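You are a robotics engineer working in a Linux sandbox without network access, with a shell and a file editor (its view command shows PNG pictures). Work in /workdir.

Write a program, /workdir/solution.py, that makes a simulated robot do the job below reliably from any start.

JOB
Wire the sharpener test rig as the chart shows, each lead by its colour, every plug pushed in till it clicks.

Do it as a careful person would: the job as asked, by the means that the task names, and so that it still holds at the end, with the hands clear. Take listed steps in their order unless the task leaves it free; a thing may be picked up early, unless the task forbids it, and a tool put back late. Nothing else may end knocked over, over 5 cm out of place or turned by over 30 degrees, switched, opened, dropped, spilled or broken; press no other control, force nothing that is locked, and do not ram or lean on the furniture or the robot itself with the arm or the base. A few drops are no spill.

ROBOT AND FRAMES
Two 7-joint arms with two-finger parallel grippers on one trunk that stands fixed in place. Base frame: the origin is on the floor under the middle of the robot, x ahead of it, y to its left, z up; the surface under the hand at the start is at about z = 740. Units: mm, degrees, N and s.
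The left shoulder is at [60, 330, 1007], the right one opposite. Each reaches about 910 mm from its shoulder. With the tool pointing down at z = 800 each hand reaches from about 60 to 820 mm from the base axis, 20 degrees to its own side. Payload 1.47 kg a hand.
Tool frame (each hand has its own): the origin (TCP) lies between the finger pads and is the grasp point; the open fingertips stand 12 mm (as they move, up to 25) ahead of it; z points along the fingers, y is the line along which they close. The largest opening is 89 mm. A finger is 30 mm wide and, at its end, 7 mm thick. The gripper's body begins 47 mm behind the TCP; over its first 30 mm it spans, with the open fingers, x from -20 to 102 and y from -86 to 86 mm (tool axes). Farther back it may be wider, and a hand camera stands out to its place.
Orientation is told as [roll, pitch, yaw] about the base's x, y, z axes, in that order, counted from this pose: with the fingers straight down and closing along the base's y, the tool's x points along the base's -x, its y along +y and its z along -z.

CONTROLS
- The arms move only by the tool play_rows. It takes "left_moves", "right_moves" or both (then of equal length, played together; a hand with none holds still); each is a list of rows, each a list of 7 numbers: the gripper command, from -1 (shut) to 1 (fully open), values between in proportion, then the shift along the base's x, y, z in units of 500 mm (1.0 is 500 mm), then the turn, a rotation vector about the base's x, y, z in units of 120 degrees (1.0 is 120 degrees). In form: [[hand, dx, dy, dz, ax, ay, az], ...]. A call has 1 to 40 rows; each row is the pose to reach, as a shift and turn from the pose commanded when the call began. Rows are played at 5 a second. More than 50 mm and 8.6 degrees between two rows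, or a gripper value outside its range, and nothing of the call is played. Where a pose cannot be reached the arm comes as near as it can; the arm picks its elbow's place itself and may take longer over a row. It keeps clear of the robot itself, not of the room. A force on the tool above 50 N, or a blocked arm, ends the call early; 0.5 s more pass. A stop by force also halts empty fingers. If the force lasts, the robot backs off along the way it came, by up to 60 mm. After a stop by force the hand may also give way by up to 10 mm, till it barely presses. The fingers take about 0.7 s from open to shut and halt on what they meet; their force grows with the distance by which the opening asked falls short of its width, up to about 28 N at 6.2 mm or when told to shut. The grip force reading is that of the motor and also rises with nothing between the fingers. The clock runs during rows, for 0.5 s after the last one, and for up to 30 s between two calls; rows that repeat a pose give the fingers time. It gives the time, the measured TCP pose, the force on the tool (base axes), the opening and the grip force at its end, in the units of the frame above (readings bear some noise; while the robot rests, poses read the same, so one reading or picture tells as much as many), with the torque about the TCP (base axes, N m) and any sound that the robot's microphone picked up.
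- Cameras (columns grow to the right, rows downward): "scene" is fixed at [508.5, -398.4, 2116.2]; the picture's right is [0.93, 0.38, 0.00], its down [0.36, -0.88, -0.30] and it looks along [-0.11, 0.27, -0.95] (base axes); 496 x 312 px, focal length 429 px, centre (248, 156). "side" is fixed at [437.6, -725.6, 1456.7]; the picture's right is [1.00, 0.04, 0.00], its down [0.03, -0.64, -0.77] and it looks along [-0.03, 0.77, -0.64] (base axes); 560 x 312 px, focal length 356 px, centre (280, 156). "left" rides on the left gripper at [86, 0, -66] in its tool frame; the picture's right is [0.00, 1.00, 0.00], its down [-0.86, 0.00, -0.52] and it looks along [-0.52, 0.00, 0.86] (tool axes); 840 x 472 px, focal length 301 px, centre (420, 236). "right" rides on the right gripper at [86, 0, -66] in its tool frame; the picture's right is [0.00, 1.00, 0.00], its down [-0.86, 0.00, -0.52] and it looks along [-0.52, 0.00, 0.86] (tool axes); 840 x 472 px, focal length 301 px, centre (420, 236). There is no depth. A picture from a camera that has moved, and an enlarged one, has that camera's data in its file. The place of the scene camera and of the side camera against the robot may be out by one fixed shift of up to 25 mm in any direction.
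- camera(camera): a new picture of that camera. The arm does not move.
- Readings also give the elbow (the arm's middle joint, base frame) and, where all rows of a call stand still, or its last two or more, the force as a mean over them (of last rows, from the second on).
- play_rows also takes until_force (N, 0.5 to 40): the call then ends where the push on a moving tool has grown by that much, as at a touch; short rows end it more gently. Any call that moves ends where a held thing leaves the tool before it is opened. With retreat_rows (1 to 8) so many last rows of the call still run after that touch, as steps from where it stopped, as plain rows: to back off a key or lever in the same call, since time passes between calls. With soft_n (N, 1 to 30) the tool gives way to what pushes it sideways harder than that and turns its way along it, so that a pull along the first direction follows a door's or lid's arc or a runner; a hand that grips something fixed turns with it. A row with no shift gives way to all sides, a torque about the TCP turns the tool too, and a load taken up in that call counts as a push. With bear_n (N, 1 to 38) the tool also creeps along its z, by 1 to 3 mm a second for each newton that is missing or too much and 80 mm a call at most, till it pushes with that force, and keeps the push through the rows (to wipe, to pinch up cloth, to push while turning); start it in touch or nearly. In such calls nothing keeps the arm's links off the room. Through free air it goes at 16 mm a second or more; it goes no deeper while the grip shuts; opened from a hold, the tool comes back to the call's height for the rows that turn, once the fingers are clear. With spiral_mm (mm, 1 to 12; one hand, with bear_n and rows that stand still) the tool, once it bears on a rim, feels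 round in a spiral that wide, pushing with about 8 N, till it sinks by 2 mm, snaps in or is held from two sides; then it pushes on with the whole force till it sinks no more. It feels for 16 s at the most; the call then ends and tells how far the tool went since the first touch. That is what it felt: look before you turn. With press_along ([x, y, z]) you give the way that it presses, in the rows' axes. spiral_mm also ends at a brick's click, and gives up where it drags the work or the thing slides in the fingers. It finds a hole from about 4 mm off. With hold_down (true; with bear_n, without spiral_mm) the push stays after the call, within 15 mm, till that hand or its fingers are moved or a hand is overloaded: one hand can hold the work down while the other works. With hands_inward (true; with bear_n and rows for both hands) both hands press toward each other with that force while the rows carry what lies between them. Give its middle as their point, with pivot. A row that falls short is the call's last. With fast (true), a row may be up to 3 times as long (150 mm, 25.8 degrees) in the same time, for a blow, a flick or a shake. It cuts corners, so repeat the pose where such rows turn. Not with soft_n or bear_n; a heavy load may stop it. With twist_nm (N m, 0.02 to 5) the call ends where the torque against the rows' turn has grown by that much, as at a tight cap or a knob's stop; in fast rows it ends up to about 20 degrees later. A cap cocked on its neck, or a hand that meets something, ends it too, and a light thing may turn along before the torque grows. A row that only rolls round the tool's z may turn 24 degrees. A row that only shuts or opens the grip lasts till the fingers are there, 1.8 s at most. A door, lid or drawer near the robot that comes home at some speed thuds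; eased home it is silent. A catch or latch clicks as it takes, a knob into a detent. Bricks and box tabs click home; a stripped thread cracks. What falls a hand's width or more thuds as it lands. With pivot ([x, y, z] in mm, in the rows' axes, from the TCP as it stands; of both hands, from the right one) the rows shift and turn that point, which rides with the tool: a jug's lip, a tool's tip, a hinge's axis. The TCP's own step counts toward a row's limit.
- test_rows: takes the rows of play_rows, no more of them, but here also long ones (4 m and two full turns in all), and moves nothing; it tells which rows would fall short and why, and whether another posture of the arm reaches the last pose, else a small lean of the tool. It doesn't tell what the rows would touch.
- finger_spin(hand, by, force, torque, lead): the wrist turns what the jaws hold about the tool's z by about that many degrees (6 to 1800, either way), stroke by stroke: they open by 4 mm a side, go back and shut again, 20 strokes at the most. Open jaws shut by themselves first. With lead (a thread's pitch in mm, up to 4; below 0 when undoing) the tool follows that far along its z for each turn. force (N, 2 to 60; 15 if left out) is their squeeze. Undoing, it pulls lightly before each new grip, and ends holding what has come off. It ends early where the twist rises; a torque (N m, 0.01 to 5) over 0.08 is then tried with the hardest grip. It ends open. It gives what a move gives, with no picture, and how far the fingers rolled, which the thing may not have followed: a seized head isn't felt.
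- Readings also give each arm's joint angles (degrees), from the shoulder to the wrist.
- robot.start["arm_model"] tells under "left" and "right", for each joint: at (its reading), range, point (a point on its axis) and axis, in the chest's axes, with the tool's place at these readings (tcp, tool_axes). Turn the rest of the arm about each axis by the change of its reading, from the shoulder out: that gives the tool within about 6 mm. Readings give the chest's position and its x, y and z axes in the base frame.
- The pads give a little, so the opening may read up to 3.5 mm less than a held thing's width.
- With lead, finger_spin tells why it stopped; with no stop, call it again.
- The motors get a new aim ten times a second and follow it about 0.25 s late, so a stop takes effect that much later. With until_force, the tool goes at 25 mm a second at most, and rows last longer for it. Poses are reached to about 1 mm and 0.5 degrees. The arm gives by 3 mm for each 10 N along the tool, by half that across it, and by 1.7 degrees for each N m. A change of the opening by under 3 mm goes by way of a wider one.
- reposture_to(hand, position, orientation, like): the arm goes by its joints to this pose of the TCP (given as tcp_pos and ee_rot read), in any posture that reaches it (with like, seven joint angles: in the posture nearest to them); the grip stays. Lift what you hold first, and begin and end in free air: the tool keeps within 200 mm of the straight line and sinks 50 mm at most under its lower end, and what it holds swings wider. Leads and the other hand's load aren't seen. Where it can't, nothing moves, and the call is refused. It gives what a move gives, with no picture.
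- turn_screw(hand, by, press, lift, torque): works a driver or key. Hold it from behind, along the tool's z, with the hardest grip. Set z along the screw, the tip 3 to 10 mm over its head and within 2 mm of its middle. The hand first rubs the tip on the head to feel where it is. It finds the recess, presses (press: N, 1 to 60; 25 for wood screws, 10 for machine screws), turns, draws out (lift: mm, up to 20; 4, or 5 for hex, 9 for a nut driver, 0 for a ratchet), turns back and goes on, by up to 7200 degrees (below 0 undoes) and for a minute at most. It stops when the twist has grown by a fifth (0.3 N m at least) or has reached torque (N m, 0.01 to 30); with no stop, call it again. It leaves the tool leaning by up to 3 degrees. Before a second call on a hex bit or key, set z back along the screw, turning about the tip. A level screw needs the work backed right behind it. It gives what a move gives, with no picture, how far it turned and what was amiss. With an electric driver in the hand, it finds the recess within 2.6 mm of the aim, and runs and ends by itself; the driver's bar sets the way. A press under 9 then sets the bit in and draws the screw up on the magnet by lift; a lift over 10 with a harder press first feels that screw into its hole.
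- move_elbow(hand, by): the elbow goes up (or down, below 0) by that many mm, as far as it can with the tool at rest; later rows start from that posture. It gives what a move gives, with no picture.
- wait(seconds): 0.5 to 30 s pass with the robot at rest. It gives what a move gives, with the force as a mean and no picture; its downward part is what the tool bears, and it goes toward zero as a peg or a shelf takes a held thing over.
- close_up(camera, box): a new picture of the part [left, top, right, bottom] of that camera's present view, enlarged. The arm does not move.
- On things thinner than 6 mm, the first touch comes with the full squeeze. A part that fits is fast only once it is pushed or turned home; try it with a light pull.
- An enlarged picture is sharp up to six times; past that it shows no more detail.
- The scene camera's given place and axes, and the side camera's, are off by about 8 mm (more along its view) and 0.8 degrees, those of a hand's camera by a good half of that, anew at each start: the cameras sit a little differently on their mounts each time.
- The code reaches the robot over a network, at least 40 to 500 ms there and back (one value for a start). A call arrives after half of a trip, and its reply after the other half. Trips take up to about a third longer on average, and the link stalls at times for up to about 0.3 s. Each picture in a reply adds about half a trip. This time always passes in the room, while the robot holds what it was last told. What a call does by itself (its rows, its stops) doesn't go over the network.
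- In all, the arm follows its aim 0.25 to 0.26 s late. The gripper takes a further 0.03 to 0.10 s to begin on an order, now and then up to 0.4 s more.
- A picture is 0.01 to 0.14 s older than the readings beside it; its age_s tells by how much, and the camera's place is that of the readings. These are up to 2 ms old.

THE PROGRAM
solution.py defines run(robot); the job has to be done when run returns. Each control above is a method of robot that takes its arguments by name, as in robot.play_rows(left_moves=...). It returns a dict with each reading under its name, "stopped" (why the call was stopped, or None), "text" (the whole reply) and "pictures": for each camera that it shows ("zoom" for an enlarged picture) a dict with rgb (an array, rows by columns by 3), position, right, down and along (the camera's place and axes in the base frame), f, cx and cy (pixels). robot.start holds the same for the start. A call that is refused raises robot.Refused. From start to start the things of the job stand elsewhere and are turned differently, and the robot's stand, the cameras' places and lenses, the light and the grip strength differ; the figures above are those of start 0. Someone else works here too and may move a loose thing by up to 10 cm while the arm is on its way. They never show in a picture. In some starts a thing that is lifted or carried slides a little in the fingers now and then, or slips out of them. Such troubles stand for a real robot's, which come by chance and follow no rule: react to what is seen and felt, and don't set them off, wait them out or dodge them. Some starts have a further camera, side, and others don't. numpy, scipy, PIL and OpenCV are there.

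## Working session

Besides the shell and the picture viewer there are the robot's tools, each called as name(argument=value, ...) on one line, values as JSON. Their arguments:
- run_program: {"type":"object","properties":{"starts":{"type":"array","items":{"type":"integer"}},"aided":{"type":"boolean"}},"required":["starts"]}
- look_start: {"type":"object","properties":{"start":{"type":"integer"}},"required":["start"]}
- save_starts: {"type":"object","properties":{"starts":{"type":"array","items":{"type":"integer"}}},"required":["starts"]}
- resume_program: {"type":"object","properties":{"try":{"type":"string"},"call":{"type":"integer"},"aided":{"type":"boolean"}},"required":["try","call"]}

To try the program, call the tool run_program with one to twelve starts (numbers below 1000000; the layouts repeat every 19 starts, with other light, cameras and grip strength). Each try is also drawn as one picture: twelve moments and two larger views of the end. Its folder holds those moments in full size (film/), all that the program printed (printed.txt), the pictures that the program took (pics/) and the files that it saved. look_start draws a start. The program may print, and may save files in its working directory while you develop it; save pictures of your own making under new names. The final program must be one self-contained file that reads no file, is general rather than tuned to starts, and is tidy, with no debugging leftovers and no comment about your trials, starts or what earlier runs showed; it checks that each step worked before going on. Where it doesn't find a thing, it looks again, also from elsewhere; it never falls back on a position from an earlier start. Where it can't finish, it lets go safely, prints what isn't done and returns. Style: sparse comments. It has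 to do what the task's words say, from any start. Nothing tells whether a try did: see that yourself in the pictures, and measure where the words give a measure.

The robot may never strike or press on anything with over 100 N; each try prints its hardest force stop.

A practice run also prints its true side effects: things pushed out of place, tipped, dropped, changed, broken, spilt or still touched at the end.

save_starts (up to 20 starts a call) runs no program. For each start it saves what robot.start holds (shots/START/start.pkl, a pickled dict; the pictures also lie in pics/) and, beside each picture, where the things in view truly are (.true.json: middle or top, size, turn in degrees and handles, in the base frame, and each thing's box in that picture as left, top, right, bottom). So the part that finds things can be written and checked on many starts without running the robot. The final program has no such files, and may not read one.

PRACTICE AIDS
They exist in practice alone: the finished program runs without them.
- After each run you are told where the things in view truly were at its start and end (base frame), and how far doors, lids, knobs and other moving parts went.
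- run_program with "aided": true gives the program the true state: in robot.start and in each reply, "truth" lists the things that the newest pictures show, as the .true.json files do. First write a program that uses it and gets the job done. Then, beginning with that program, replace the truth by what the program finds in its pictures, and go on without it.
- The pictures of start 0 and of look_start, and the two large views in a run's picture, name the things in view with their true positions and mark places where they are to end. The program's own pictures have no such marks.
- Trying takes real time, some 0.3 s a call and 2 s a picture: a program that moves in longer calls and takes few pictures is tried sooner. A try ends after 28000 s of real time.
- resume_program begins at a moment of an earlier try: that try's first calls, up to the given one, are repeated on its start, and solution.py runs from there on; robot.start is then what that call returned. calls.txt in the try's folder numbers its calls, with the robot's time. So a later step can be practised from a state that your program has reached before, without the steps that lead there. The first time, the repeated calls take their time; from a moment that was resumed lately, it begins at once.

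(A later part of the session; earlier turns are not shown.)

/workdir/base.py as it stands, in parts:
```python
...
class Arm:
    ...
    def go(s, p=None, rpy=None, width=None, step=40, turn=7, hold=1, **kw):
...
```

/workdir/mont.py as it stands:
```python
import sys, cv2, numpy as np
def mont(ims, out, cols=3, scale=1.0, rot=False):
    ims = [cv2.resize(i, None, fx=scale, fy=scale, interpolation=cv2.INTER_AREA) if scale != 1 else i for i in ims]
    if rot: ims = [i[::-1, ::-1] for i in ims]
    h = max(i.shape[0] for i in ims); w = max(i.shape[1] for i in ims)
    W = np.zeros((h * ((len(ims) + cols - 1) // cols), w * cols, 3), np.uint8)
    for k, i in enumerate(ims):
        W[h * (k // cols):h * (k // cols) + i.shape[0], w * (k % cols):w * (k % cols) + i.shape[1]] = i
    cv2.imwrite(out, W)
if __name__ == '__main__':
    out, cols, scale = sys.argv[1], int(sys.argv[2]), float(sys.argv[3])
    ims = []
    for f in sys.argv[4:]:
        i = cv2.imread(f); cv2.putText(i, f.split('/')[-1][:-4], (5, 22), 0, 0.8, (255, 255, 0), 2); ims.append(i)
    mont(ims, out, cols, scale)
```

View /workdir/v/a.png

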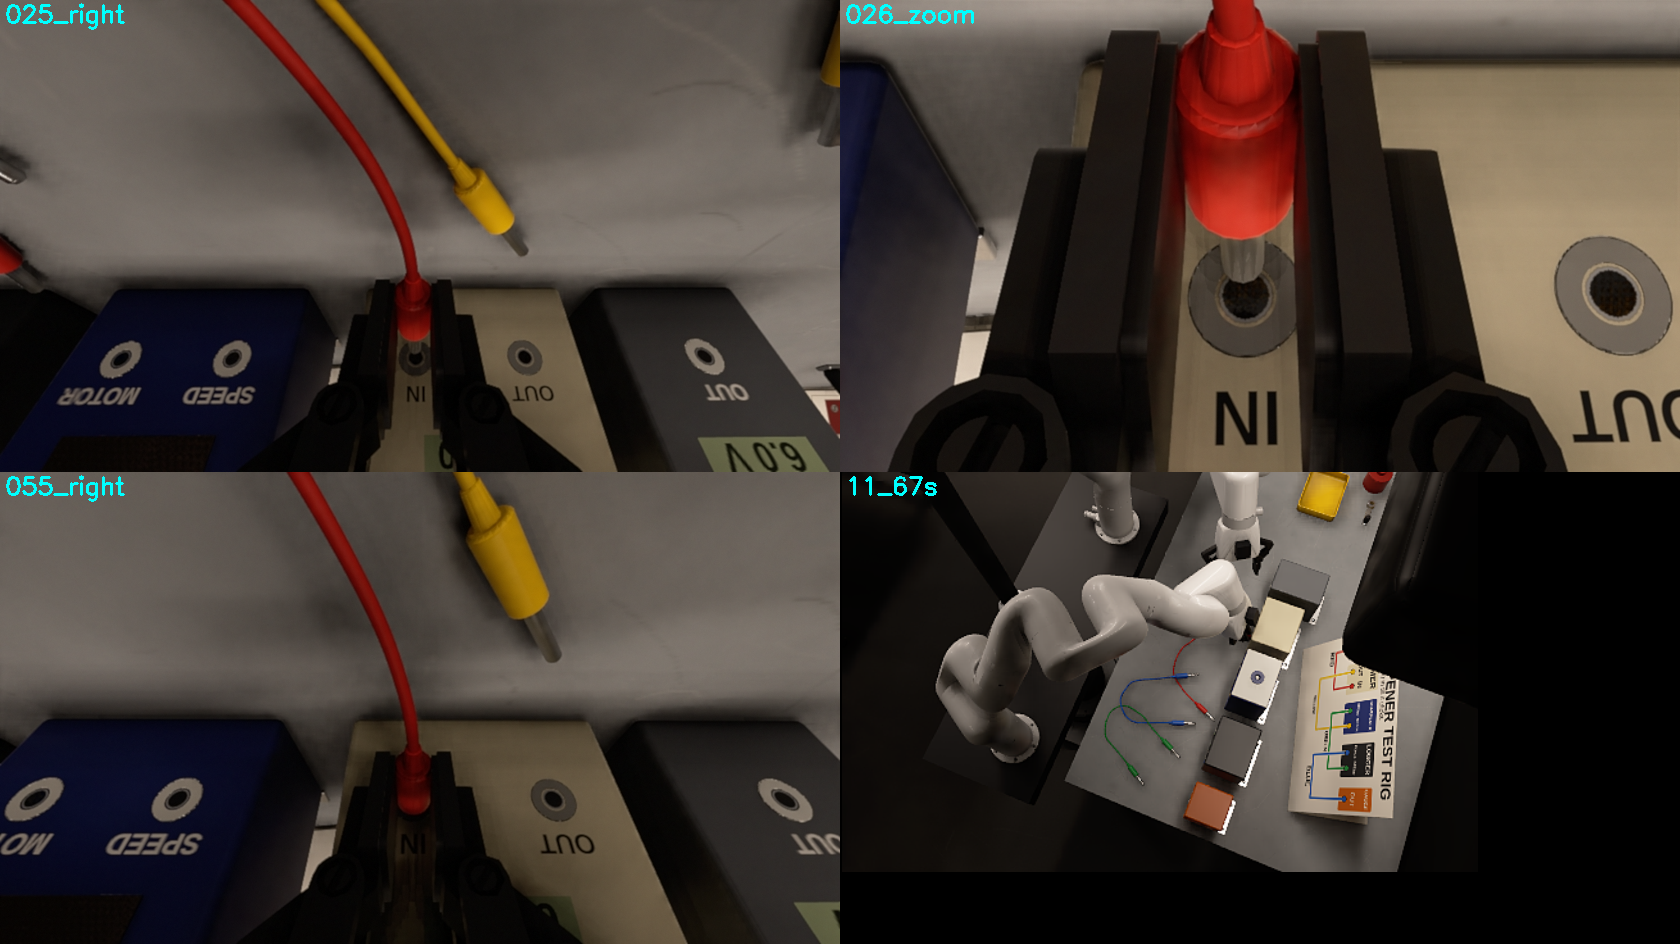

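```bash
cd /workdir; cat > kin.py <<'EOF'
import numpy as np, pickle
from scipy.spatial.transform import Rotation as Rot
R0 = np.diag([-1.0, 1.0, -1.0])
def pose_rot(rpy): return Rot.from_euler('xyz', rpy, degrees=True).as_matrix() @ R0
def rodr(a, t):
    K = np.array([[0, -a[2], a[1]], [a[2], 0, -a[0]], [-a[1], a[0], 0]])
    return np.eye(3) + np.sin(t) * K + (1 - np.cos(t)) * K @ K
class Kin:
    def __init__(s, start, n):
        m = start['arm_model'][n]
        s.at = np.array(m['at']); s.lo, s.hi = np.array(m['range']).T
        c = np.array(start['chest position'])
        s.pt = np.array(m['point']) + c; s.ax = np.array(m['axis']); s.ax /= np.linalg.norm(s.ax, axis=1)[:, None]
        s.tcp = np.array(m['tcp']) + c; s.T = np.array(m['tool_axes']).T
    def fk(s, q):
        R, t = np.eye(3), np.zeros(3); pts, axs = [], []
        for p, a, d in zip(s.pt, s.ax, np.radians(q - s.at)):
            pts.append(R @ p + t); axs.append(R @ a)
            Q = rodr(a, d); t = t + R @ (p - Q @ p); R = R @ Q
        return R @ s.tcp + t, R @ s.T, np.array(pts), np.array(axs)
    def ik(s, p, R, q, pref=None, n=60):
        q = np.array(q, float)
        for i in range(n):
            P, Q, pts, axs = s.fk(q)
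            e = np.r_[(p - P) / 300, Rot.from_matrix(R @ Q.T).as_rotvec()]
            J = np.vstack([np.cross(axs, P - pts).T / 300, axs.T])
            Ji = J.T @ np.linalg.inv(J @ J.T + 1e-4 * np.eye(6))
            d = Ji @ e
            if pref is not None and i < n - 8:
                d += (np.eye(7) - Ji @ J) @ pref(q)
            d = np.degrees(d); d *= min(1, 15 / max(1e-9, abs(d).max()))
            q = np.clip(q + d, s.lo, s.hi)
        return q, np.linalg.norm(e) * 300
if __name__ == '__main__':
    np.set_printoptions(precision=0, suppress=True, linewidth=170)
    for i in range(19):
        st = pickle.load(open(f'shots/{i}/start.pkl', 'rb'))
        print(i, np.array(st['left_joint angles']), np.array(st['left_elbow']), np.array(st['right_joint angles']), np.array(st['right_elbow']))
    np.set_printoptions(precision=2)
    for n in ('left', 'right'):
        k = Kin(st, n); print(n, *k.fk(np.zeros(7)), sep='\n')
EOF
python3 kin.py
```

```text
0 [  50.  -22.  -14.  108.   -5.   93. -143.] [  29.  388. 1296.] [  67.  -28.  -25.  104.  -12.  101. -138.] [  44. -424. 1288.]
1 [  49.  -15.  -11.  101.   -3.   94. -142.] [  50.  353. 1302.] [  73.  -46.  -39.  122.  -27.   96. -139.] [  40. -514. 1242.]
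2 [  46.  -28.  -12.  122.   -6.   85. -145.] [   1.  401. 1290.] [  70.  -28.  -28.  106.  -13.  100. -137.] [  50. -432. 1289.]
3 [  79.  -43.  -30.  111.  -21.  107. -130.] [  52.  501. 1252.] [  56.  -12.   -6.   94.   -1.   98. -130.] [  59. -342. 1306.]
4 [  49.  -14.  -10.  105.   -3.   89. -141.] [  53.  354. 1306.] [  76.  -42.  -40.  117.  -25.   97. -140.] [  53. -497. 1254.]
5 [  51.  -18.  -14.  102.   -4.   96. -143.] [  41.  371. 1299.] [  68.  -35.  -28.  121.  -15.   90. -136.] [  36. -459. 1274.]
6 [  68.  -25.  -26.  110.  -11.   93. -137.] [  54.  415. 1292.] [  48.  -14.  -10.  101.   -2.   93. -142.] [  54. -351. 1306.]
7 [  63.  -26.  -24.  114.  -10.   91. -139.] [  38.  415. 1291.] [  57.  -23.  -19.  107.   -7.   95. -141.] [  37. -398. 1297.]
8 [  62.  -28.  -24.  114.  -11.   92. -139.] [  34.  425. 1290.] [  57.  -24.  -19.  108.   -8.   94. -141.] [  36. -399. 1294.]
9 [  44.  -10.   -5.   96.   -1.   94. -141.] [  63.  334. 1304.] [  63.  -44.  -23.  119.  -16.  102. -138.] [   2. -490. 1250.]
10 [  46.  -19.  -11.  101.   -4.   98. -144.] [  34.  374. 1302.] [  62.  -28.  -24.  120.  -11.   85. -138.] [  35. -421. 1289.]
11 [  49.  -36.  -26.  117.  -15.   96. -154.] [ -11.  445. 1273.] [  34.   -8.    4.   92.    1.   96. -142.] [  66. -320. 1303.]
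12 [  63.  -28.  -24.  119.  -11.   87. -138.] [  34.  424. 1292.] [  58.  -21.  -20.  110.   -7.   89. -140.] [  43. -388. 1301.]
13 [  60.  -19.  -20.  106.   -7.   92. -140.] [  53.  381. 1299.] [  77.  -33.  -43.  117.  -22.   88. -140.] [  68. -462. 1274.]
14 [  64.  -23.  -24.  119.   -9.   82. -138.] [  48.  403. 1298.] [  70.  -29.  -27.  103.  -13.  103. -137.] [  49. -432. 1287.]
15 [  83.  -43.  -46.  120.  -29.   92. -135.] [  76.  502. 1248.] [  57.  -23.  -19.  120.   -8.   82. -140.] [  35. -396. 1294.]
16 [-59. -21.  39. 114.  13.  83. 156.] [  54.  255. 1294.] [   4.    9.   30.   82.   -4.   90. -147.] [ 149. -300. 1288.]
17 [  49.  -26.  -14.  121.   -6.   84. -143.] [  17.  402. 1292.] [  56.  -20.  -17.  115.   -6.   84. -140.] [  43. -380. 1299.]
18 [-80. -16.  20. 111.   6.  84. 119.] [  70.  295. 1302.] [  25.    3.    9.   82.   -0.   95. -146.] [ 116. -295. 1296.]
left
[ -40.94  329.83 1889.34]
[[-1. -0.  0.]
 [ 0. -1.  0.]
 [ 0.  0.  1.]]
[[  60.    329.9  1007.  ]
 [  60.    329.9  1007.  ]
 [  60.02  329.87 1300.02]
 [ 112.48  329.85 1300.01]
 [  34.98  329.9  1642.54]
 [  34.98  329.9  1642.54]
 [ -40.99  329.85 1739.54]]
[[ 0.  0. -1.]
 [ 0.  1.  0.]
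 [-0. -0. -1.]
 [ 0.  1.  0.]
 [-0.  0. -1.]
 [ 0.  1.  0.]
 [-0. -0. -1.]]
right
[ -40.87 -330.11 1889.3 ]
[[-1.  0.  0.]
 [-0. -1.  0.]
 [ 0.  0.  1.]]
[[  60.   -330.1  1007.  ]
 [  60.   -330.1  1007.  ]
 [  60.05 -330.08 1300.03]
 [ 112.58 -330.08 1300.01]
 [  35.09 -330.1  1642.48]
 [  35.09 -330.1  1642.48]
 [ -40.88 -330.12 1739.5 ]]
[[ 0.  0.  1.]
 [ 0.  1.  0.]
 [ 0. -0.  1.]
 [ 0.  1. -0.]
 [ 0.  0.  1.]
 [-0.  1. -0.]
 [ 0.  0.  1.]]
```

```bash
cd /workdir; cat > t4.py <<'EOF'
from kin import *
st = pickle.load(open('shots/0/start.pkl', 'rb'))
k = Kin(st, 'right')
def pref(q):
    m = 35
    g = np.clip(k.lo + m - q, 0, None) - np.clip(q - k.hi + m, 0, None)
    g = g * 0.5; g[2] -= 0.05 * q[2]; g[4] -= 0.05 * q[4]
    return np.radians(g)
np.set_printoptions(precision=0, suppress=True, linewidth=200)
for seed in ([55, 0, -20, 125, -20, 40, -135], [-55, 0, 20, 125, 20, 40, 135]):
  for x in (330, 450, 650):
    for y in (-400, -300, -150, 0, 150, 300):
        s = ''
        for yaw in (-90, -60, -30, 0, 30, 60, 90):
            q, e = k.ik(np.array([x, y, 770.]), pose_rot([0, -20, yaw]), seed, pref, 40)
            mg = np.minimum(q - k.lo, k.hi - q)
            s += f' | {mg.min():3.0f} j{mg.argmin()+1} e{k.fk(q)[2][3][2]:5.0f}' if e < 1 else ' |      --     '
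            if yaw == 0: q0 = q
        print(x, f'{y:5}', s, q0)
  print()
EOF
time python3 t4.py
```

```text
330  -400  |  15 j4 e 1304 |  10 j4 e 1304 |  13 j4 e 1304 |   6 j4 e 1303 |      --      |      --      |      --      [ -48.   -5.    7.  175.  -67.  -15. -153.]
330  -300  |  18 j4 e 1304 |  12 j4 e 1305 |   8 j4 e 1304 |  15 j4 e 1304 |  10 j4 e 1302 |      --      |      --      [  13.   -7.  -25.  166. -119.   -1.  -73.]
330  -150  |  34 j4 e 1293 |  27 j4 e 1298 |  21 j4 e 1302 |  18 j4 e 1302 |   9 j4 e 1301 |  19 j4 e 1260 |      --      [ 32.  -3.  -4. 163. -77.  10. -77.]
330     0  |  59 j4 e 1258 |  52 j4 e 1268 |  43 j4 e 1278 |  37 j4 e 1284 |  31 j4 e 1285 |  26 j7 e 1279 |      --      [ 67.  11. -15. 144. -47.  18. -83.]
330   150  |  74 j2 e 1183 |  79 j2 e 1201 |  74 j4 e 1222 |  64 j4 e 1238 |  48 j7 e 1246 |  27 j7 e 1242 |   6 j7 e 1163 [ 78.  29. -14. 117. -25.  28. -92.]
330   300  |      --      |      --      |  55 j2 e 1094 |  65 j2 e 1144 |  47 j7 e 1169 |  26 j7 e 1170 |   1 j7 e 1103 [ 79.  53. -10.  76. -15.  47. -97.]
450  -400  |  37 j4 e 1286 |  31 j4 e 1291 |  27 j4 e 1290 |  30 j4 e 1280 |   2 j7 e 1136 |      --      |      --      [ 108.  -15. -134.  151.  -76.    1. -133.]
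450  -300  |  40 j4 e 1284 |  33 j4 e 1291 |  29 j4 e 1293 |  23 j4 e 1292 |  23 j7 e 1225 |      --      |      --      [  22.    7.  -26.  158.  -40.   -7. -143.]
450  -150  |  53 j4 e 1265 |  45 j4 e 1275 |  38 j4 e 1282 |  31 j4 e 1283 |  28 j7 e 1281 |      --      |      --      [  56.   13.  -34.  150.  -38.    2. -118.]
450     0  |  78 j4 e 1220 |  68 j4 e 1236 |  58 j4 e 1251 |  49 j4 e 1258 |  31 j7 e 1262 |  17 j7 e 1224 |      --      [  64.   23.  -22.  132.  -24.   14. -113.]
450   150  |  60 j2 e 1119 |  68 j2 e 1155 |  75 j2 e 1186 |  65 j7 e 1206 |  33 j7 e 1217 |  20 j7 e 1190 |      --      [  67.   38.  -15.  103.  -16.   29. -110.]
450   300  |      --      |      --      |      --      |  53 j2 e 1085 |  34 j7 e 1123 |  16 j7 e 1108 |      --      [  68.   65.  -10.   54.  -11.   53. -110.]
650  -400  |  77 j2 e 1197 |  63 j7 e 1215 |  34 j7 e 1228 |  22 j7 e 1210 |      --      |      --      |      --      [ -43.   38.   34.  114.  -49.   19. -153.]
650  -300  |  76 j2 e 1192 |  74 j4 e 1213 |  39 j7 e 1225 |  27 j7 e 1226 |   5 j7 e 1151 |      --      |      --      [ -18.   33.   19.  117.  -38.   15. -148.]
650  -150  |  69 j2 e 1159 |  75 j2 e 1188 |  57 j7 e 1207 |  32 j7 e 1219 |  17 j7 e 1181 |      --      |      --      [  16.   35.    1.  111.  -22.   17. -143.]
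650     0  |  35 j4 e 1037 |  60 j2 e 1121 |  68 j7 e 1159 |  35 j7 e 1179 |  22 j7 e 1167 |      --      |      --      [  40.   45.  -11.   93.   -8.   26. -140.]
650   150  |      --      |      --      |      --      |  43 j7 e 1084 |  21 j7 e 1099 |      --      |      --      [  47.   65.  -10.   55.   -6.   46. -132.]
650   300  |      --      |      --      |      --      |      --      |      --      |      --      |      --      [  52.   88.  -13.   10.   -1.   68. -127.]

330  -400  |      --      |      --      |   6 j4 e 1303 |  13 j4 e 1304 |  10 j4 e 1305 |  15 j4 e 1305 |  21 j4 e 1303 [ -7.  -7.   8. 168. 106.   1.  75.]
330  -300  |      --      |      --      |   0 j7 e 1223 |   2 j4 e 1304 |  10 j4 e 1305 |  10 j4 e 1304 |  16 j4 e 1304 [ 55.  -9. -27. 179.  58. -16. 149.]
330  -150  |      --      |      --      |      --      |  10 j7 e 1218 |  27 j4 e 1296 |  18 j4 e 1302 |  20 j4 e 1302 [-35. -42.  99. 162.  86.  23. 165.]
330     0  |      --      |      --      |      --      |      --      |  28 j7 e 1229 |  29 j4 e 1285 |  33 j4 e 1283 [-34. -82.  97. 140.  88.  60. 175.]
330   150  |      --      |      --      |      --      |      --      |   9 j7 e 1085 |  25 j7 e 1242 |  37 j7 e 1244 [-46. -93.  92. 111.  86.  70. 175.]
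330   300  |      --      |      --      |      --      |      --      |      --      |  26 j7 e 1083 |  32 j7 e 1176 [-67. -96.  86.  71.  83.  77. 175.]
450  -400  |      --      |      --      |      --      |  23 j4 e 1291 |  30 j4 e 1292 |  35 j4 e 1288 |  42 j4 e 1281 [-43.   9.  38. 158.  32.  -6. 141.]
450  -300  |      --      |      --      |  10 j7 e 1174 |  24 j4 e 1290 |  28 j4 e 1292 |  31 j4 e 1292 |  38 j4 e 1286 [ 24.   8.  -8. 157.  52.  -6. 144.]
450  -150  |      --      |      --      |      --      |  23 j7 e 1203 |  30 j4 e 1284 |  33 j4 e 1282 |  39 j4 e 1279 [-70. -45. 109. 143.  83.  26. 152.]
450     0  |      --      |      --      |      --      |      --      |  20 j7 e 1249 |  34 j7 e 1261 |  51 j4 e 1253 [-60. -77. 100. 125.  87.  54. 175.]
450   150  |      --      |      --      |      --      |      --      |  16 j7 e 1086 |  28 j7 e 1216 |  43 j7 e 1207 [-66. -91.  93.  98.  86.  68. 175.]
450   300  |      --      |      --      |      --      |      --      |      --      |  16 j7 e 1118 |  34 j7 e 1119 [-89. -93.  88.  49.  80.  74. 175.]
650  -400  |      --      |      --      |   9 j7 e 1163 |  28 j7 e 1227 |  44 j7 e 1222 |  76 j4 e 1209 |  75 j2 e 1187 [  8.  32. -14. 116.  34.  14. 147.]
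650  -300  |      --      |      --      |      --      |  24 j7 e 1219 |  35 j7 e 1228 |  68 j7 e 1215 |  77 j2 e 1196 [ 33.  36. -28. 116.  45.  17. 151.]
650  -150  |      --      |      --      |      --      |  13 j7 e 1171 |  30 j7 e 1218 |  49 j7 e 1207 |  75 j2 e 1189 [ 63.  49. -48. 107.  58.  28. 162.]
650     0  |      --      |      --      |      --      |      --      |  22 j7 e 1170 |  35 j7 e 1178 |  66 j7 e 1154 [ 78.  70. -64.  88.  68.  46. 175.]
650   150  |      --      |      --      |      --      |      --      |   5 j7 e 1078 |  28 j7 e 1102 |  48 j2 e 1060 [ 68.  79. -61.  52.  54.  56. 175.]
650   300  |      --      |      --      |      --      |      --      |      --      |      --      |      --      [ 52.  88.  -8.  10.  -7.  68. 175.]

real	0m10.909s
user	0m10.988s
sys	0m0.079s
```

```bash
cd /workdir; sed -e 's/\[0, -20, yaw\]/[0, -10, yaw]/; s/(330, 450, 650)/(300, 400, 500, 680)/; s/(-400, -300, -150, 0, 150, 300)/(-400, -300, -150, 0, 150)/; s/(-90, -60, -30, 0, 30, 60, 90)/(-120, -60, -30, 0, 30, 60, 120)/' t4.py > t5.py; python3 t5.py
```

```text
300  -400  |  12 j4 e 1304 |   5 j4 e 1301 |   2 j4 e 1300 |   6 j4 e 1271 |      --      |      --      |      --      [  25.  -30.  -67.  175.  -68.   23. -156.]
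300  -300  |  12 j4 e 1304 |   5 j4 e 1301 |   2 j4 e 1299 |   1 j4 e 1297 |   5 j4 e 1245 |      --      |      --      [  19.  -22.  -27.  180.  -44.   12. -145.]
300  -150  |  26 j4 e 1301 |  20 j4 e 1303 |  16 j4 e 1304 |  12 j4 e 1305 |  11 j4 e 1303 |  17 j4 e 1248 |      --      [  40.   -8.   -5.  169.  -30.   13. -117.]
300     0  |  48 j4 e 1275 |  43 j4 e 1281 |  39 j4 e 1285 |  35 j4 e 1288 |  32 j4 e 1290 |  19 j7 e 1279 |      --      [  64.    9.   -9.  146.  -20.   20. -106.]
300   150  |  80 j4 e 1217 |  75 j4 e 1226 |  69 j4 e 1235 |  64 j4 e 1243 |  37 j7 e 1248 |  24 j7 e 1238 |      --      [  72.   28.   -7.  117.  -12.   32. -104.]
400  -400  |  30 j4 e 1296 |  23 j4 e 1300 |  19 j4 e 1301 |  24 j4 e 1271 |   2 j7 e 1133 |      --      |      --      [  72.  -25.  -97.  157.  -63.   22. -148.]
400  -300  |  31 j4 e 1296 |  23 j4 e 1300 |  20 j4 e 1301 |  10 j7 e 1301 |  19 j7 e 1219 |      --      |      --      [  44.   -2.  -42.  163.  -13.    8. -165.]
400  -150  |  42 j4 e 1284 |  35 j4 e 1290 |  31 j4 e 1293 |  27 j4 e 1294 |   9 j7 e 1293 |      --      |      --      [  41.    5.  -14.  154.  -16.   13. -137.]
400     0  |  63 j4 e 1250 |  56 j4 e 1260 |  51 j4 e 1266 |  47 j4 e 1270 |  27 j7 e 1271 |  16 j7 e 1235 |      --      [  56.   18.  -11.  134.  -11.   22. -124.]
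400   150  |  74 j2 e 1181 |  78 j2 e 1197 |  81 j2 e 1209 |  58 j7 e 1218 |  32 j7 e 1224 |  18 j7 e 1197 |      --      [  63.   35.   -7.  105.   -7.   35. -117.]
500  -400  |  51 j4 e 1268 |  42 j4 e 1277 |  29 j7 e 1280 |  17 j7 e 1265 |      --      |      --      |      --      [ -65.   23.   51.  140.  -43.   21. -158.]
500  -300  |  52 j4 e 1268 |  43 j4 e 1277 |  37 j7 e 1280 |  21 j7 e 1278 |   7 j7 e 1238 |      --      |      --      [ -32.   15.   33.  142.  -29.   16. -154.]
500  -150  |  62 j4 e 1251 |  53 j4 e 1263 |  48 j4 e 1268 |  31 j7 e 1271 |  19 j7 e 1252 |      --      |      --      [  19.   17.    4.  136.  -15.   19. -144.]
500     0  |  81 j2 e 1210 |  73 j4 e 1226 |  68 j4 e 1235 |  38 j7 e 1241 |  25 j7 e 1235 |   8 j7 e 1176 |      --      [  48.   28.  -10.  118.   -4.   27. -137.]
500   150  |  59 j2 e 1113 |  66 j2 e 1146 |  70 j2 e 1165 |  48 j7 e 1179 |  28 j7 e 1182 |  10 j7 e 1140 |      --      [  55.   45.   -7.   88.   -4.   41. -127.]
680  -400  |  70 j2 e 1166 |  51 j7 e 1194 |  30 j7 e 1203 |  16 j7 e 1173 |      --      |      --      |      --      [ -42.   48.   42.   98.  -45.   41. -159.]
680  -300  |  70 j2 e 1165 |  62 j7 e 1194 |  34 j7 e 1204 |  21 j7 e 1190 |   0 j7 e 1127 |      --      |      --      [ -25.   43.   32.  100.  -36.   37. -154.]
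680  -150  |  63 j2 e 1133 |  71 j2 e 1169 |  44 j7 e 1182 |  27 j7 e 1186 |   9 j7 e 1142 |      --      |      --      [   3.   43.   17.   93.  -23.   37. -148.]
680     0  |      --      |  55 j2 e 1093 |  57 j7 e 1123 |  31 j7 e 1139 |  13 j7 e 1118 |      --      |      --      [  26.   54.    4.   72.  -11.   46. -144.]
680   150  |      --      |      --      |      --      |      --      |      --      |      --      |      --      [  40.   87.   -6.   11.    0.   74. -140.]

300  -400  |      --      |      --      |   5 j4 e 1279 |   2 j4 e 1301 |   4 j4 e 1302 |   8 j4 e 1303 |  15 j4 e 1305 [-22. -19.  14. 179.  34.  11. 139.]
300  -300  |      --      |      --      |   0 j7 e 1176 |   3 j4 e 1286 |   1 j4 e 1298 |   4 j4 e 1300 |  11 j4 e 1303 [-21. -25.  52. 178.  60.  17. 152.]
300  -150  |      --      |      --      |      --      |   6 j7 e 1172 |  13 j4 e 1295 |  12 j4 e 1304 |  18 j4 e 1304 [-31. -56.  90. 162.  81.  47. 169.]
300     0  |      --      |      --      |      --      |      --      |  20 j7 e 1182 |  13 j7 e 1289 |  36 j4 e 1285 [-35. -84.  93. 139.  87.  74. 175.]
300   150  |      --      |      --      |      --      |      --      |   5 j7 e 1064 |  35 j7 e 1171 |  52 j7 e 1239 [-47. -90.  91. 111.  86.  80. 175.]
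400  -400  |      --      |      --      |  23 j7 e 1252 |  18 j7 e 1301 |  22 j4 e 1300 |  25 j4 e 1299 |  33 j4 e 1294 [-32.  -1.  22. 162.  13.   9. 157.]
400  -300  |      --      |      --      |   9 j7 e 1167 |  21 j4 e 1291 |  19 j4 e 1301 |  22 j4 e 1301 |  30 j4 e 1297 [-76. -14.  93. 160.  50.  14. 150.]
400  -150  |      --      |      --      |      --      |  16 j7 e 1179 |   5 j7 e 1295 |  27 j4 e 1294 |  35 j4 e 1289 [-60. -53.  99. 147.  78.  46. 159.]
400     0  |      --      |      --      |      --      |      --      |  28 j7 e 1180 |  26 j7 e 1272 |  51 j4 e 1262 [-56. -80.  95. 127.  85.  70. 175.]
400   150  |      --      |      --      |      --      |      --      |  11 j7 e 1067 |  20 j7 e 1217 |  60 j7 e 1209 [-64. -89.  92.  99.  86.  78. 175.]
500  -400  |      --      |      --      |  12 j7 e 1241 |  24 j7 e 1278 |  40 j4 e 1279 |  44 j4 e 1275 |  53 j4 e 1265 [ 17.  15. -24. 142.  25.  16. 151.]
500  -300  |      --      |      --      |      --      |  19 j7 e 1272 |  32 j7 e 1281 |  41 j4 e 1278 |  51 j4 e 1269 [ 54.  19. -45. 142.  38.  18. 156.]
500  -150  |      --      |      --      |      --      |   7 j7 e 1236 |  23 j7 e 1268 |  38 j7 e 1269 |  55 j4 e 1258 [ 83.  33. -57. 132.  51.  28. 168.]
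500     0  |      --      |      --      |      --      |      --      |  16 j7 e 1222 |  30 j7 e 1243 |  71 j4 e 1227 [ 96.  53. -63. 113.  60.  45. 175.]
500   150  |      --      |      --      |      --      |      --      |   3 j7 e 1144 |  23 j7 e 1181 |  67 j7 e 1162 [-83. -89.  92.  83.  86.  78. 175.]
680  -400  |      --      |      --      |   3 j7 e 1134 |  23 j7 e 1193 |  35 j7 e 1201 |  66 j7 e 1190 |  69 j2 e 1161 [ 18.  42. -28.  99.  33.  36. 152.]
680  -300  |      --      |      --      |      --      |  18 j7 e 1182 |  32 j7 e 1205 |  56 j7 e 1195 |  70 j2 e 1168 [ 36.  46. -38.  99.  42.  39. 157.]
680  -150  |      --      |      --      |      --      |   7 j7 e 1140 |  25 j7 e 1185 |  40 j7 e 1182 |  67 j2 e 1152 [ 56.  57. -51.  90.  52.  48. 168.]
680     0  |      --      |      --      |      --      |      --      |  15 j7 e 1125 |  32 j7 e 1138 |  53 j2 e 1087 [ 64.  75. -66.  68.  66.  64. 175.]
680   150  |      --      |      --      |      --      |      --      |      --      |      --      |      --      [ 41.  86. -16.  13.  10.  74. 175.]
```

```bash
cd /workdir; cat > exp5.py <<'EOF'
def show(r, n, tag=''):
    print(tag, r['time_s'], r[n + '_tcp_pos'], r[n + '_ee_rot'], 'F', r[n + '_wrist_force'], 'w', r[n + '_grip_width'], (r['stopped'] or '')[:18],
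          {k: v for k, v in r.items() if not k.startswith(('left_', 'right_', 'chest', 'left joints', 'right joints', 'stopped')) and k not in ('text', 'pictures', 'time_s', 'stopped', 'truth')})
def run(robot):
    import time
    A = Arm(robot, 'right')
    r = robot.reposture_to(hand='left', position=[300, 560, 1120], orientation=[0, 0, 90], like=[-40, -20, 0, 110, 0, 90, -130]); show(r, 'left'); print(r['left_joint angles'])
    r = robot.test_rows(right_moves=[[1, 0.2, 0.2, -0.7, 0, 0, 0], [1, 0.2, 0.2, -0.7, 0, 0, 0.8]]); print(r)
    r = robot.test_rows(right_moves=[[1, 0.2, 0.2, -0.7, 0, 0, 0]]); print(r)
    a = np.radians(10); u = np.array([np.cos(a), np.sin(a), 0])
    c = np.array([464, 25, 747.0])
    p = c + u * (5 - 4 - 19.1); p[2] = 768.2
    A.go(p + [0, 0, 30], [0, -10, 10], width=24, hold=2)
    show(A.go(p, step=5, hold=2, until_force=4), 'right')
    show(A.go(p, width=0, hold=4), 'right')
    robot.close_up(camera='right', box=[350, 250, 490, 390])
    x0 = 524.6 - 53.1; z0 = 785 + 21.2
    A.go([450, 30, z0], [0, -10, 0], hold=2)
    robot.close_up(camera='right', box=[350, 250, 490, 390])
    for dy, dz, tilt in [(0, 0, 0), (1.5, 0, 0), (2.5, 0, 0), (3.5, 0, 0), (0, 1.5, 0), (0, 2.5, 0), (0, -2.5, 0), (0, 0, 4), (0, 0, -4), (0, 0, 8)]:
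        t = np.radians(tilt)
        tip = np.array([524.6, 30 + dy, 785 + dz]); off = np.array([53.1 * np.cos(t) + 21.2 * np.sin(t), 0, 53.1 * np.sin(t) - 21.2 * np.cos(t)])
        A.go(tip - off - [6, 0, 0], [0, -10 - tilt, 0], step=10, hold=2)
        show(A.go(tip - off + [20, 0, 0], step=5, hold=2, until_force=22), 'right', (dy, dz, tilt))
        show(A.go(A.p - [28, 0, 0], step=5, hold=1), 'right', '   back')
        if tilt: robot.close_up(camera='right', box=[350, 250, 490, 390])
EOF
cat base.py exp5.py > solution.py
```

```text
(no output)
```

run_program(starts=[0])

```text
start 0: the program ran to its end; ended at 74 s after 42 calls; force stops 0; side effects: tr red lead a is still touched; picture: runs/007_start0/film.png
truly, at the start (base frame, mm): red lead middle [366.0, -48.0, 743.0]; red plug middle [464.0, 25.0, 747.0], turned -80.0 degrees; red plug middle [484.0, -83.0, 747.0], turned -80.0 degrees; yellow lead middle [331.0, 145.0, 743.0]; yellow plug middle [386.0, 254.0, 747.0], turned -54.0 degrees; yellow plug middle [451.0, 165.0, 747.0], turned -54.0 degrees; green lead middle [311.0, -200.0, 744.0]; green plug middle [435.0, -206.0, 747.0], turned -115.0 degrees; green plug middle [380.0, -299.0, 747.0], turned -120.0 degrees; blue lead middle [317.0, -124.0, 746.0]; blue plug middle [399.0, -34.0, 747.0], turned -68.0 degrees; blue plug middle [439.0, -136.0, 747.0], turned -70.0 degrees
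truly, at the end (base frame, mm): red lead middle [385.0, -25.0, 745.0]; red plug middle [475.0, 29.0, 788.0], turned -84.0 degrees; red plug middle [500.0, -86.0, 747.0], turned -93.0 degrees; yellow lead middle [331.0, 145.0, 743.0]; yellow plug middle [386.0, 254.0, 747.0], turned -54.0 degrees; yellow plug middle [451.0, 165.0, 747.0], turned -54.0 degrees; green lead middle [311.0, -200.0, 744.0]; green plug middle [435.0, -206.0, 747.0], turned -115.0 degrees; green plug middle [380.0, -299.0, 747.0], turned -120.0 degrees; blue lead middle [317.0, -123.0, 744.0]; blue plug middle [399.0, -33.0, 747.0], turned -69.0 degrees; blue plug middle [439.0, -136.0, 747.0], turned -70.0 degrees; wiring chart middle [804.0, -17.0, 873.0], turned -77.0 degrees
[-0.1, 0.0, 90.2] F [0.2, 0.6, -0.3] w 88.6  {}
[-35.4, -27.3, -6.1, 117.5, -2.7, 89.7, -130.6]
{'stopped': None, 'text': 'right hand would fall short: row 2 (row 2: joint 7 at its end (1 is at the shoulder); short by 0.0 mm and 18.0 degrees; another posture of the arm reaches the last pose)', 'right hand would fall short': 'row 2 (row 2: joint 7 at its end (1 is at the shoulder); short by 0.0 mm and 18.0 degrees; another posture of the arm reaches the last pose)', 'pictures': {}}
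{'stopped': None, 'text': 'every row is in reach', 'every row is in reach': '', 'pictures': {}}
 8.8 [446.4, 22.1, 768.6] [0.0, -10.1, 10.1] F [0.1, -0.1, -0.1] w 23.5  {}
 10.8 [446.4, 22.1, 768.6] [0.0, -10.1, 10.1] F [0.2, -0.5, 0.0] w 14.0  {}
(0, 0, 0) 17.1 [489.7, 29.8, 805.8] [0.0, -9.9, 0.0] F [-4.1, -2.1, 1.4] w 14.0  {}
   back 19.3 [462.7, 30.2, 805.8] [0.1, -10.1, 0.1] F [-0.4, 0.2, 0.4] w 14.0  {}
(1.5, 0, 0) 23.0 [489.5, 30.0, 805.6] [-0.2, -9.8, -0.1] F [-5.7, -3.6, 0.0] w 14.0  {}
   back 25.2 [464.3, 31.3, 806.4] [0.1, -10.1, 0.1] F [-0.4, -0.1, -0.8] w 14.0  {}
(2.5, 0, 0) 28.9 [487.6, 30.2, 803.9] [-0.2, -10.3, 0.0] F [-10.3, -4.7, 0.6] w 14.0  {}
   back 31.1 [463.7, 32.9, 806.2] [0.1, -10.1, 0.1] F [-1.0, 0.4, -0.6] w 14.0  {}
(3.5, 0, 0) 34.6 [474.4, 34.1, 801.7] [-0.6, -8.7, 0.4] F [0.2, -0.7, -0.2] w 14.0 stopped in row 7 ( {}
   back 36.7 [447.5, 33.9, 801.7] [-0.6, -8.7, 0.4] F [0.2, 0.2, -0.2] w 14.0  {}
(0, 1.5, 0) 40.7 [476.5, 31.5, 802.7] [-0.7, -8.6, 0.2] F [-1.3, 1.1, -0.7] w 14.0 stopped in row 7 ( {}
   back 42.9 [448.7, 31.2, 803.2] [-0.7, -8.6, 0.2] F [0.2, 0.3, -0.1] w 13.7  {}
(0, 2.5, 0) 46.7 [478.1, 31.5, 804.2] [-0.7, -9.1, 0.2] F [-1.2, 0.5, 0.3] w 14.1 stopped in row 8 ( {}
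   back 48.9 [450.2, 31.3, 804.4] [-0.7, -9.1, 0.1] F [0.2, -0.6, -0.2] w 13.5  {}
(0, -2.5, 0) 52.8 [479.9, 31.0, 798.4] [-0.3, -8.9, 0.5] F [-18.1, -2.8, -0.6] w 13.5  {}
   back 55.0 [463.3, 29.6, 803.4] [0.2, -9.9, 0.0] F [0.4, 0.0, 0.2] w 13.5  {}
(0, 0, 4) 58.7 [482.1, 30.7, 797.6] [-0.4, -13.6, 0.5] F [-12.9, -1.3, -1.3] w 13.5  {}
   back 60.9 [462.5, 30.0, 802.4] [0.0, -14.2, 0.0] F [-0.1, -0.4, 0.6] w 13.5  {}
(0, 0, -4) 65.2 [481.9, 31.1, 808.2] [0.0, -5.9, 0.1] F [-2.2, -2.4, 0.9] w 13.5 stopped in row 8 ( {}
   back 67.4 [454.3, 30.7, 807.7] [0.0, -5.9, 0.1] F [0.6, 0.2, -0.6] w 13.5  {}
(0, 0, 8) 71.7 [483.9, 31.2, 795.9] [-0.1, -17.5, 0.3] F [-10.0, -0.4, -0.8] w 13.5  {}
   back 73.9 [461.9, 29.4, 798.6] [0.2, -17.8, 0.0] F [0.3, 0.8, -0.2] w 13.5  {}
```

```bash
cd /workdir; head -8 $(ls -d runs/* | tail -1)/printed.txt
```

```text
 2.6 [299.8, 560.1, 1120.4] [-0.1, 0.0, 90.2] F [0.2, 0.6, -0.3] w 88.6  {}
[-35.4, -27.3, -6.1, 117.5, -2.7, 89.7, -130.6]
{'stopped': None, 'text': 'right hand would fall short: row 2 (row 2: joint 7 at its end (1 is at the shoulder); short by 0.0 mm and 18.0 degrees; another posture of the arm reaches the last pose)', 'right hand would fall short': 'row 2 (row 2: joint 7 at its end (1 is at the shoulder); short by 0.0 mm and 18.0 degrees; another posture of the arm reaches the last pose)', 'pictures': {}}
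{'stopped': None, 'text': 'every row is in reach', 'every row is in reach': '', 'pictures': {}}
 8.8 [446.4, 22.1, 768.6] [0.0, -10.1, 10.1] F [0.1, -0.1, -0.1] w 23.5  {}
 10.8 [446.4, 22.1, 768.6] [0.0, -10.1, 10.1] F [0.2, -0.5, 0.0] w 14.0  {}
(0, 0, 0) 17.1 [489.7, 29.8, 805.8] [0.0, -9.9, 0.0] F [-4.1, -2.1, 1.4] w 14.0  {}
   back 19.3 [462.7, 30.2, 805.8] [0.1, -10.1, 0.1] F [-0.4, 0.2, 0.4] w 14.0  {}
```

```bash
cd /workdir; ls -la --time-style=full-iso runs/007_start0/pics/*zoom.png | cut -c30-; python3 mont.py v/a.png 3 0.66 runs/007_start0/pics/*zoom.png
```

```text
90 1970-01-01 00:00:00.000000000 +0000 runs/007_start0/pics/008_zoom.png
86 1970-01-01 00:00:00.000000000 +0000 runs/007_start0/pics/011_zoom.png
16 1970-01-01 00:00:00.000000000 +0000 runs/007_start0/pics/044_zoom.png
98 1970-01-01 00:00:00.000000000 +0000 runs/007_start0/pics/049_zoom.png
45 1970-01-01 00:00:00.000000000 +0000 runs/007_start0/pics/054_zoom.png
```

View /workdir/v/a.png

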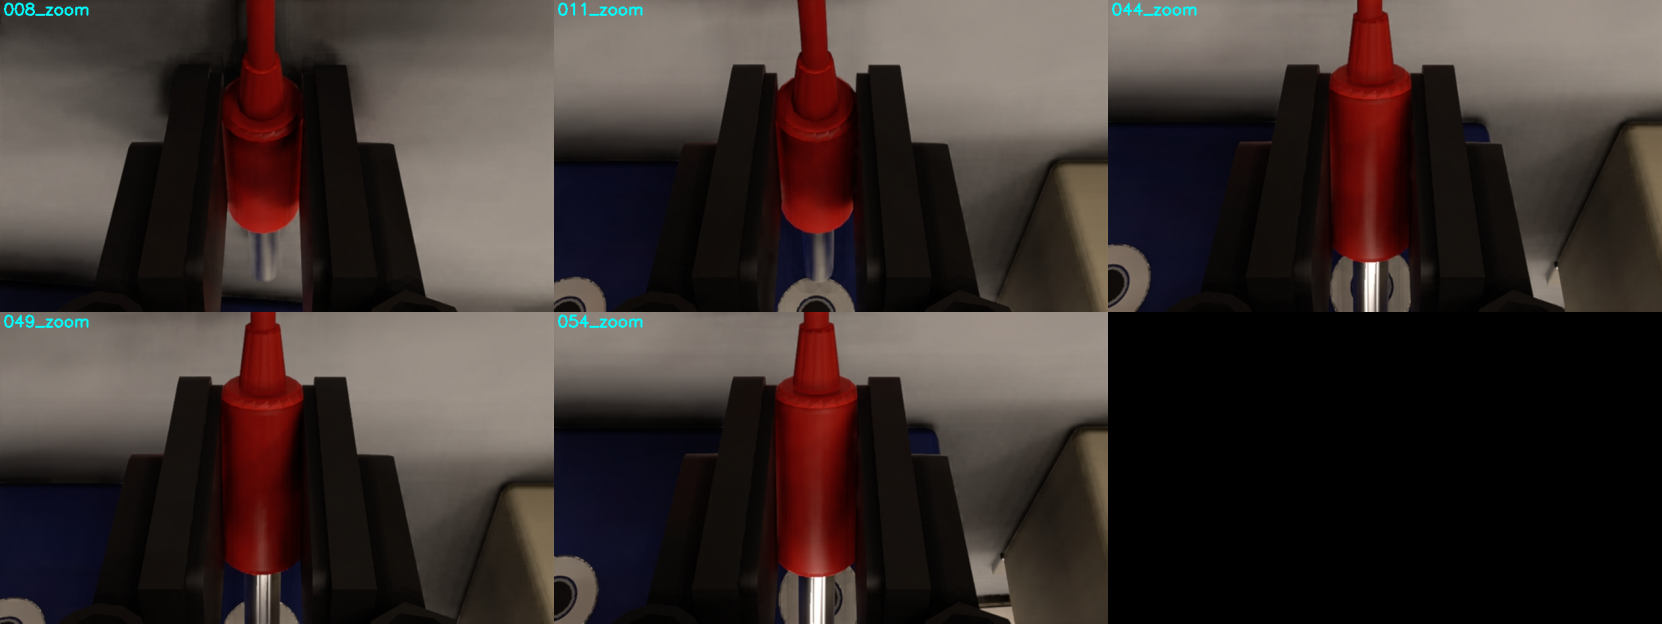

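```bash
cd /workdir; cat > t6.py <<'EOF'
import pickle, json, numpy as np, cv2
np.set_printoptions(precision=2, suppress=True, linewidth=170)
for i in range(19):
    s = pickle.load(open(f'shots/{i}/start.pkl', 'rb'))
    for cam in ('right', 'left')[i % 2:][:1]:
        im = s['pictures'][cam]['rgb'].astype(float); th = json.load(open(f'shots/{i}/pics/000_{cam}.true.json'))['things']
        tab = np.median(np.concatenate([im[max(0,t['box'][1]):t['box'][3], max(0,t['box'][0]):t['box'][2]].reshape(-1, 3) for t in th if 'lead' in t['name']]), 0)
        out = f'{i:2} {cam[0]} {tab}'
        for col in ('red', 'yellow', 'green', 'blue'):
            px = [im[max(0,t['box'][1]):t['box'][3], max(0,t['box'][0]):t['box'][2]].reshape(-1, 3) for t in th if t['name'] == col + ' plug']
            if not px: continue
            px = np.concatenate(px) / tab; ch = px.max(1) - px.min(1)
            out += f' {col[0]} {np.median(px[ch > 0.75 * np.percentile(ch, 98)], 0)}'
        print(out)
EOF
python3 t6.py
```

```text
 0 r [122. 111. 103.] r [1.34 0.44 0.39] y [1.79 1.5  0.28] g [0.34 0.91 0.44] b [0.44 0.74 1.41]
 1 l [111.  96.  88.] r [1.33 0.32 0.25] y [1.85 1.54 0.33] g [0.23 0.9  0.35] b [0.35 0.69 1.4 ]
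 2 r [135. 116. 100.] r [1.24 0.39 0.31] y [1.59 1.31 0.28] g [0.34 0.91 0.43] b [0.4  0.69 1.31]
 3 l [105.  92.  79.] r [1.31 0.27 0.18] y [1.94 1.58 0.18] g [0.39 1.17 0.53] b [0.3  0.72 1.53]
 4 r [105.  98.  95.] r [1.4  0.32 0.25] y [1.82 1.48 0.23] g [0.37 1.11 0.54] b [0.33 0.69 1.39]
 5 l [78. 70. 63.] r [1.44 0.24 0.17] y [1.82 1.46 0.21] g [0.22 1.03 0.37] b [0.29 0.73 1.57]
 6 r [134. 119. 110.] r [1.31 0.33 0.26] y [1.64 1.35 0.15] g [0.29 0.96 0.45] b [0.31 0.65 1.29]
 7 l [97. 91. 88.] r [1.53 0.34 0.27] y [1.94 1.56 0.25] g [0.35 1.13 0.55] b [0.3  0.72 1.49]
 8 r [136. 125. 116.] r [1.25 0.41 0.34] y [1.62 1.38 0.34] g [0.39 1.02 0.53] b [0.43 0.77 1.42]
 9 l [105.  87.  78.] r [1.36 0.26 0.17] y [1.9  1.56 0.24] g [0.35 1.09 0.49] b [0.3  0.66 1.4 ]
10 r [121. 103.  94.] r [1.34 0.38 0.31] y [1.68 1.41 0.35] g [0.45 1.11 0.57] b [0.37 0.7  1.38]
11 l [110.  98.  85.] r [1.42 0.3  0.21] y [2.05 1.67 0.21] g [0.25 1.07 0.41] b [0.35 0.71 1.51]
12 r [142. 131. 120.] r [1.27 0.41 0.34] y [1.6  1.39 0.2 ] g [0.34 0.92 0.46] b [0.34 0.67 1.25]
13 l [107. 101.  94.] r [1.32 0.33 0.26] y [1.79 1.49 0.35] g [0.29 0.92 0.43] b [0.29 0.64 1.31]
14 r [136. 123. 115.] r [1.2  0.43 0.37] y [1.54 1.32 0.31] g [0.36 0.93 0.46] b [0.4  0.66 1.21]
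15 l [96. 88. 85.] r [1.59 0.34 0.26] y [1.75 1.4  0.21] g [0.25 0.99 0.4 ] b [0.33 0.74 1.53]
16 r [132. 126. 121.] r [1.36 0.4  0.33] y [1.72 1.5  0.25] g [0.3  0.87 0.42] b [0.46 0.76 1.32]
17 l [105.  92.  84.] r [1.3  0.28 0.21] y [1.72 1.41 0.26] g [0.28 0.97 0.4 ] b [0.31 0.66 1.38]
18 r [130. 114. 102.] r [1.25 0.38 0.3 ] y [1.66 1.44 0.28] g [0.22 0.75 0.3 ] b [0.33 0.61 1.2 ]
```

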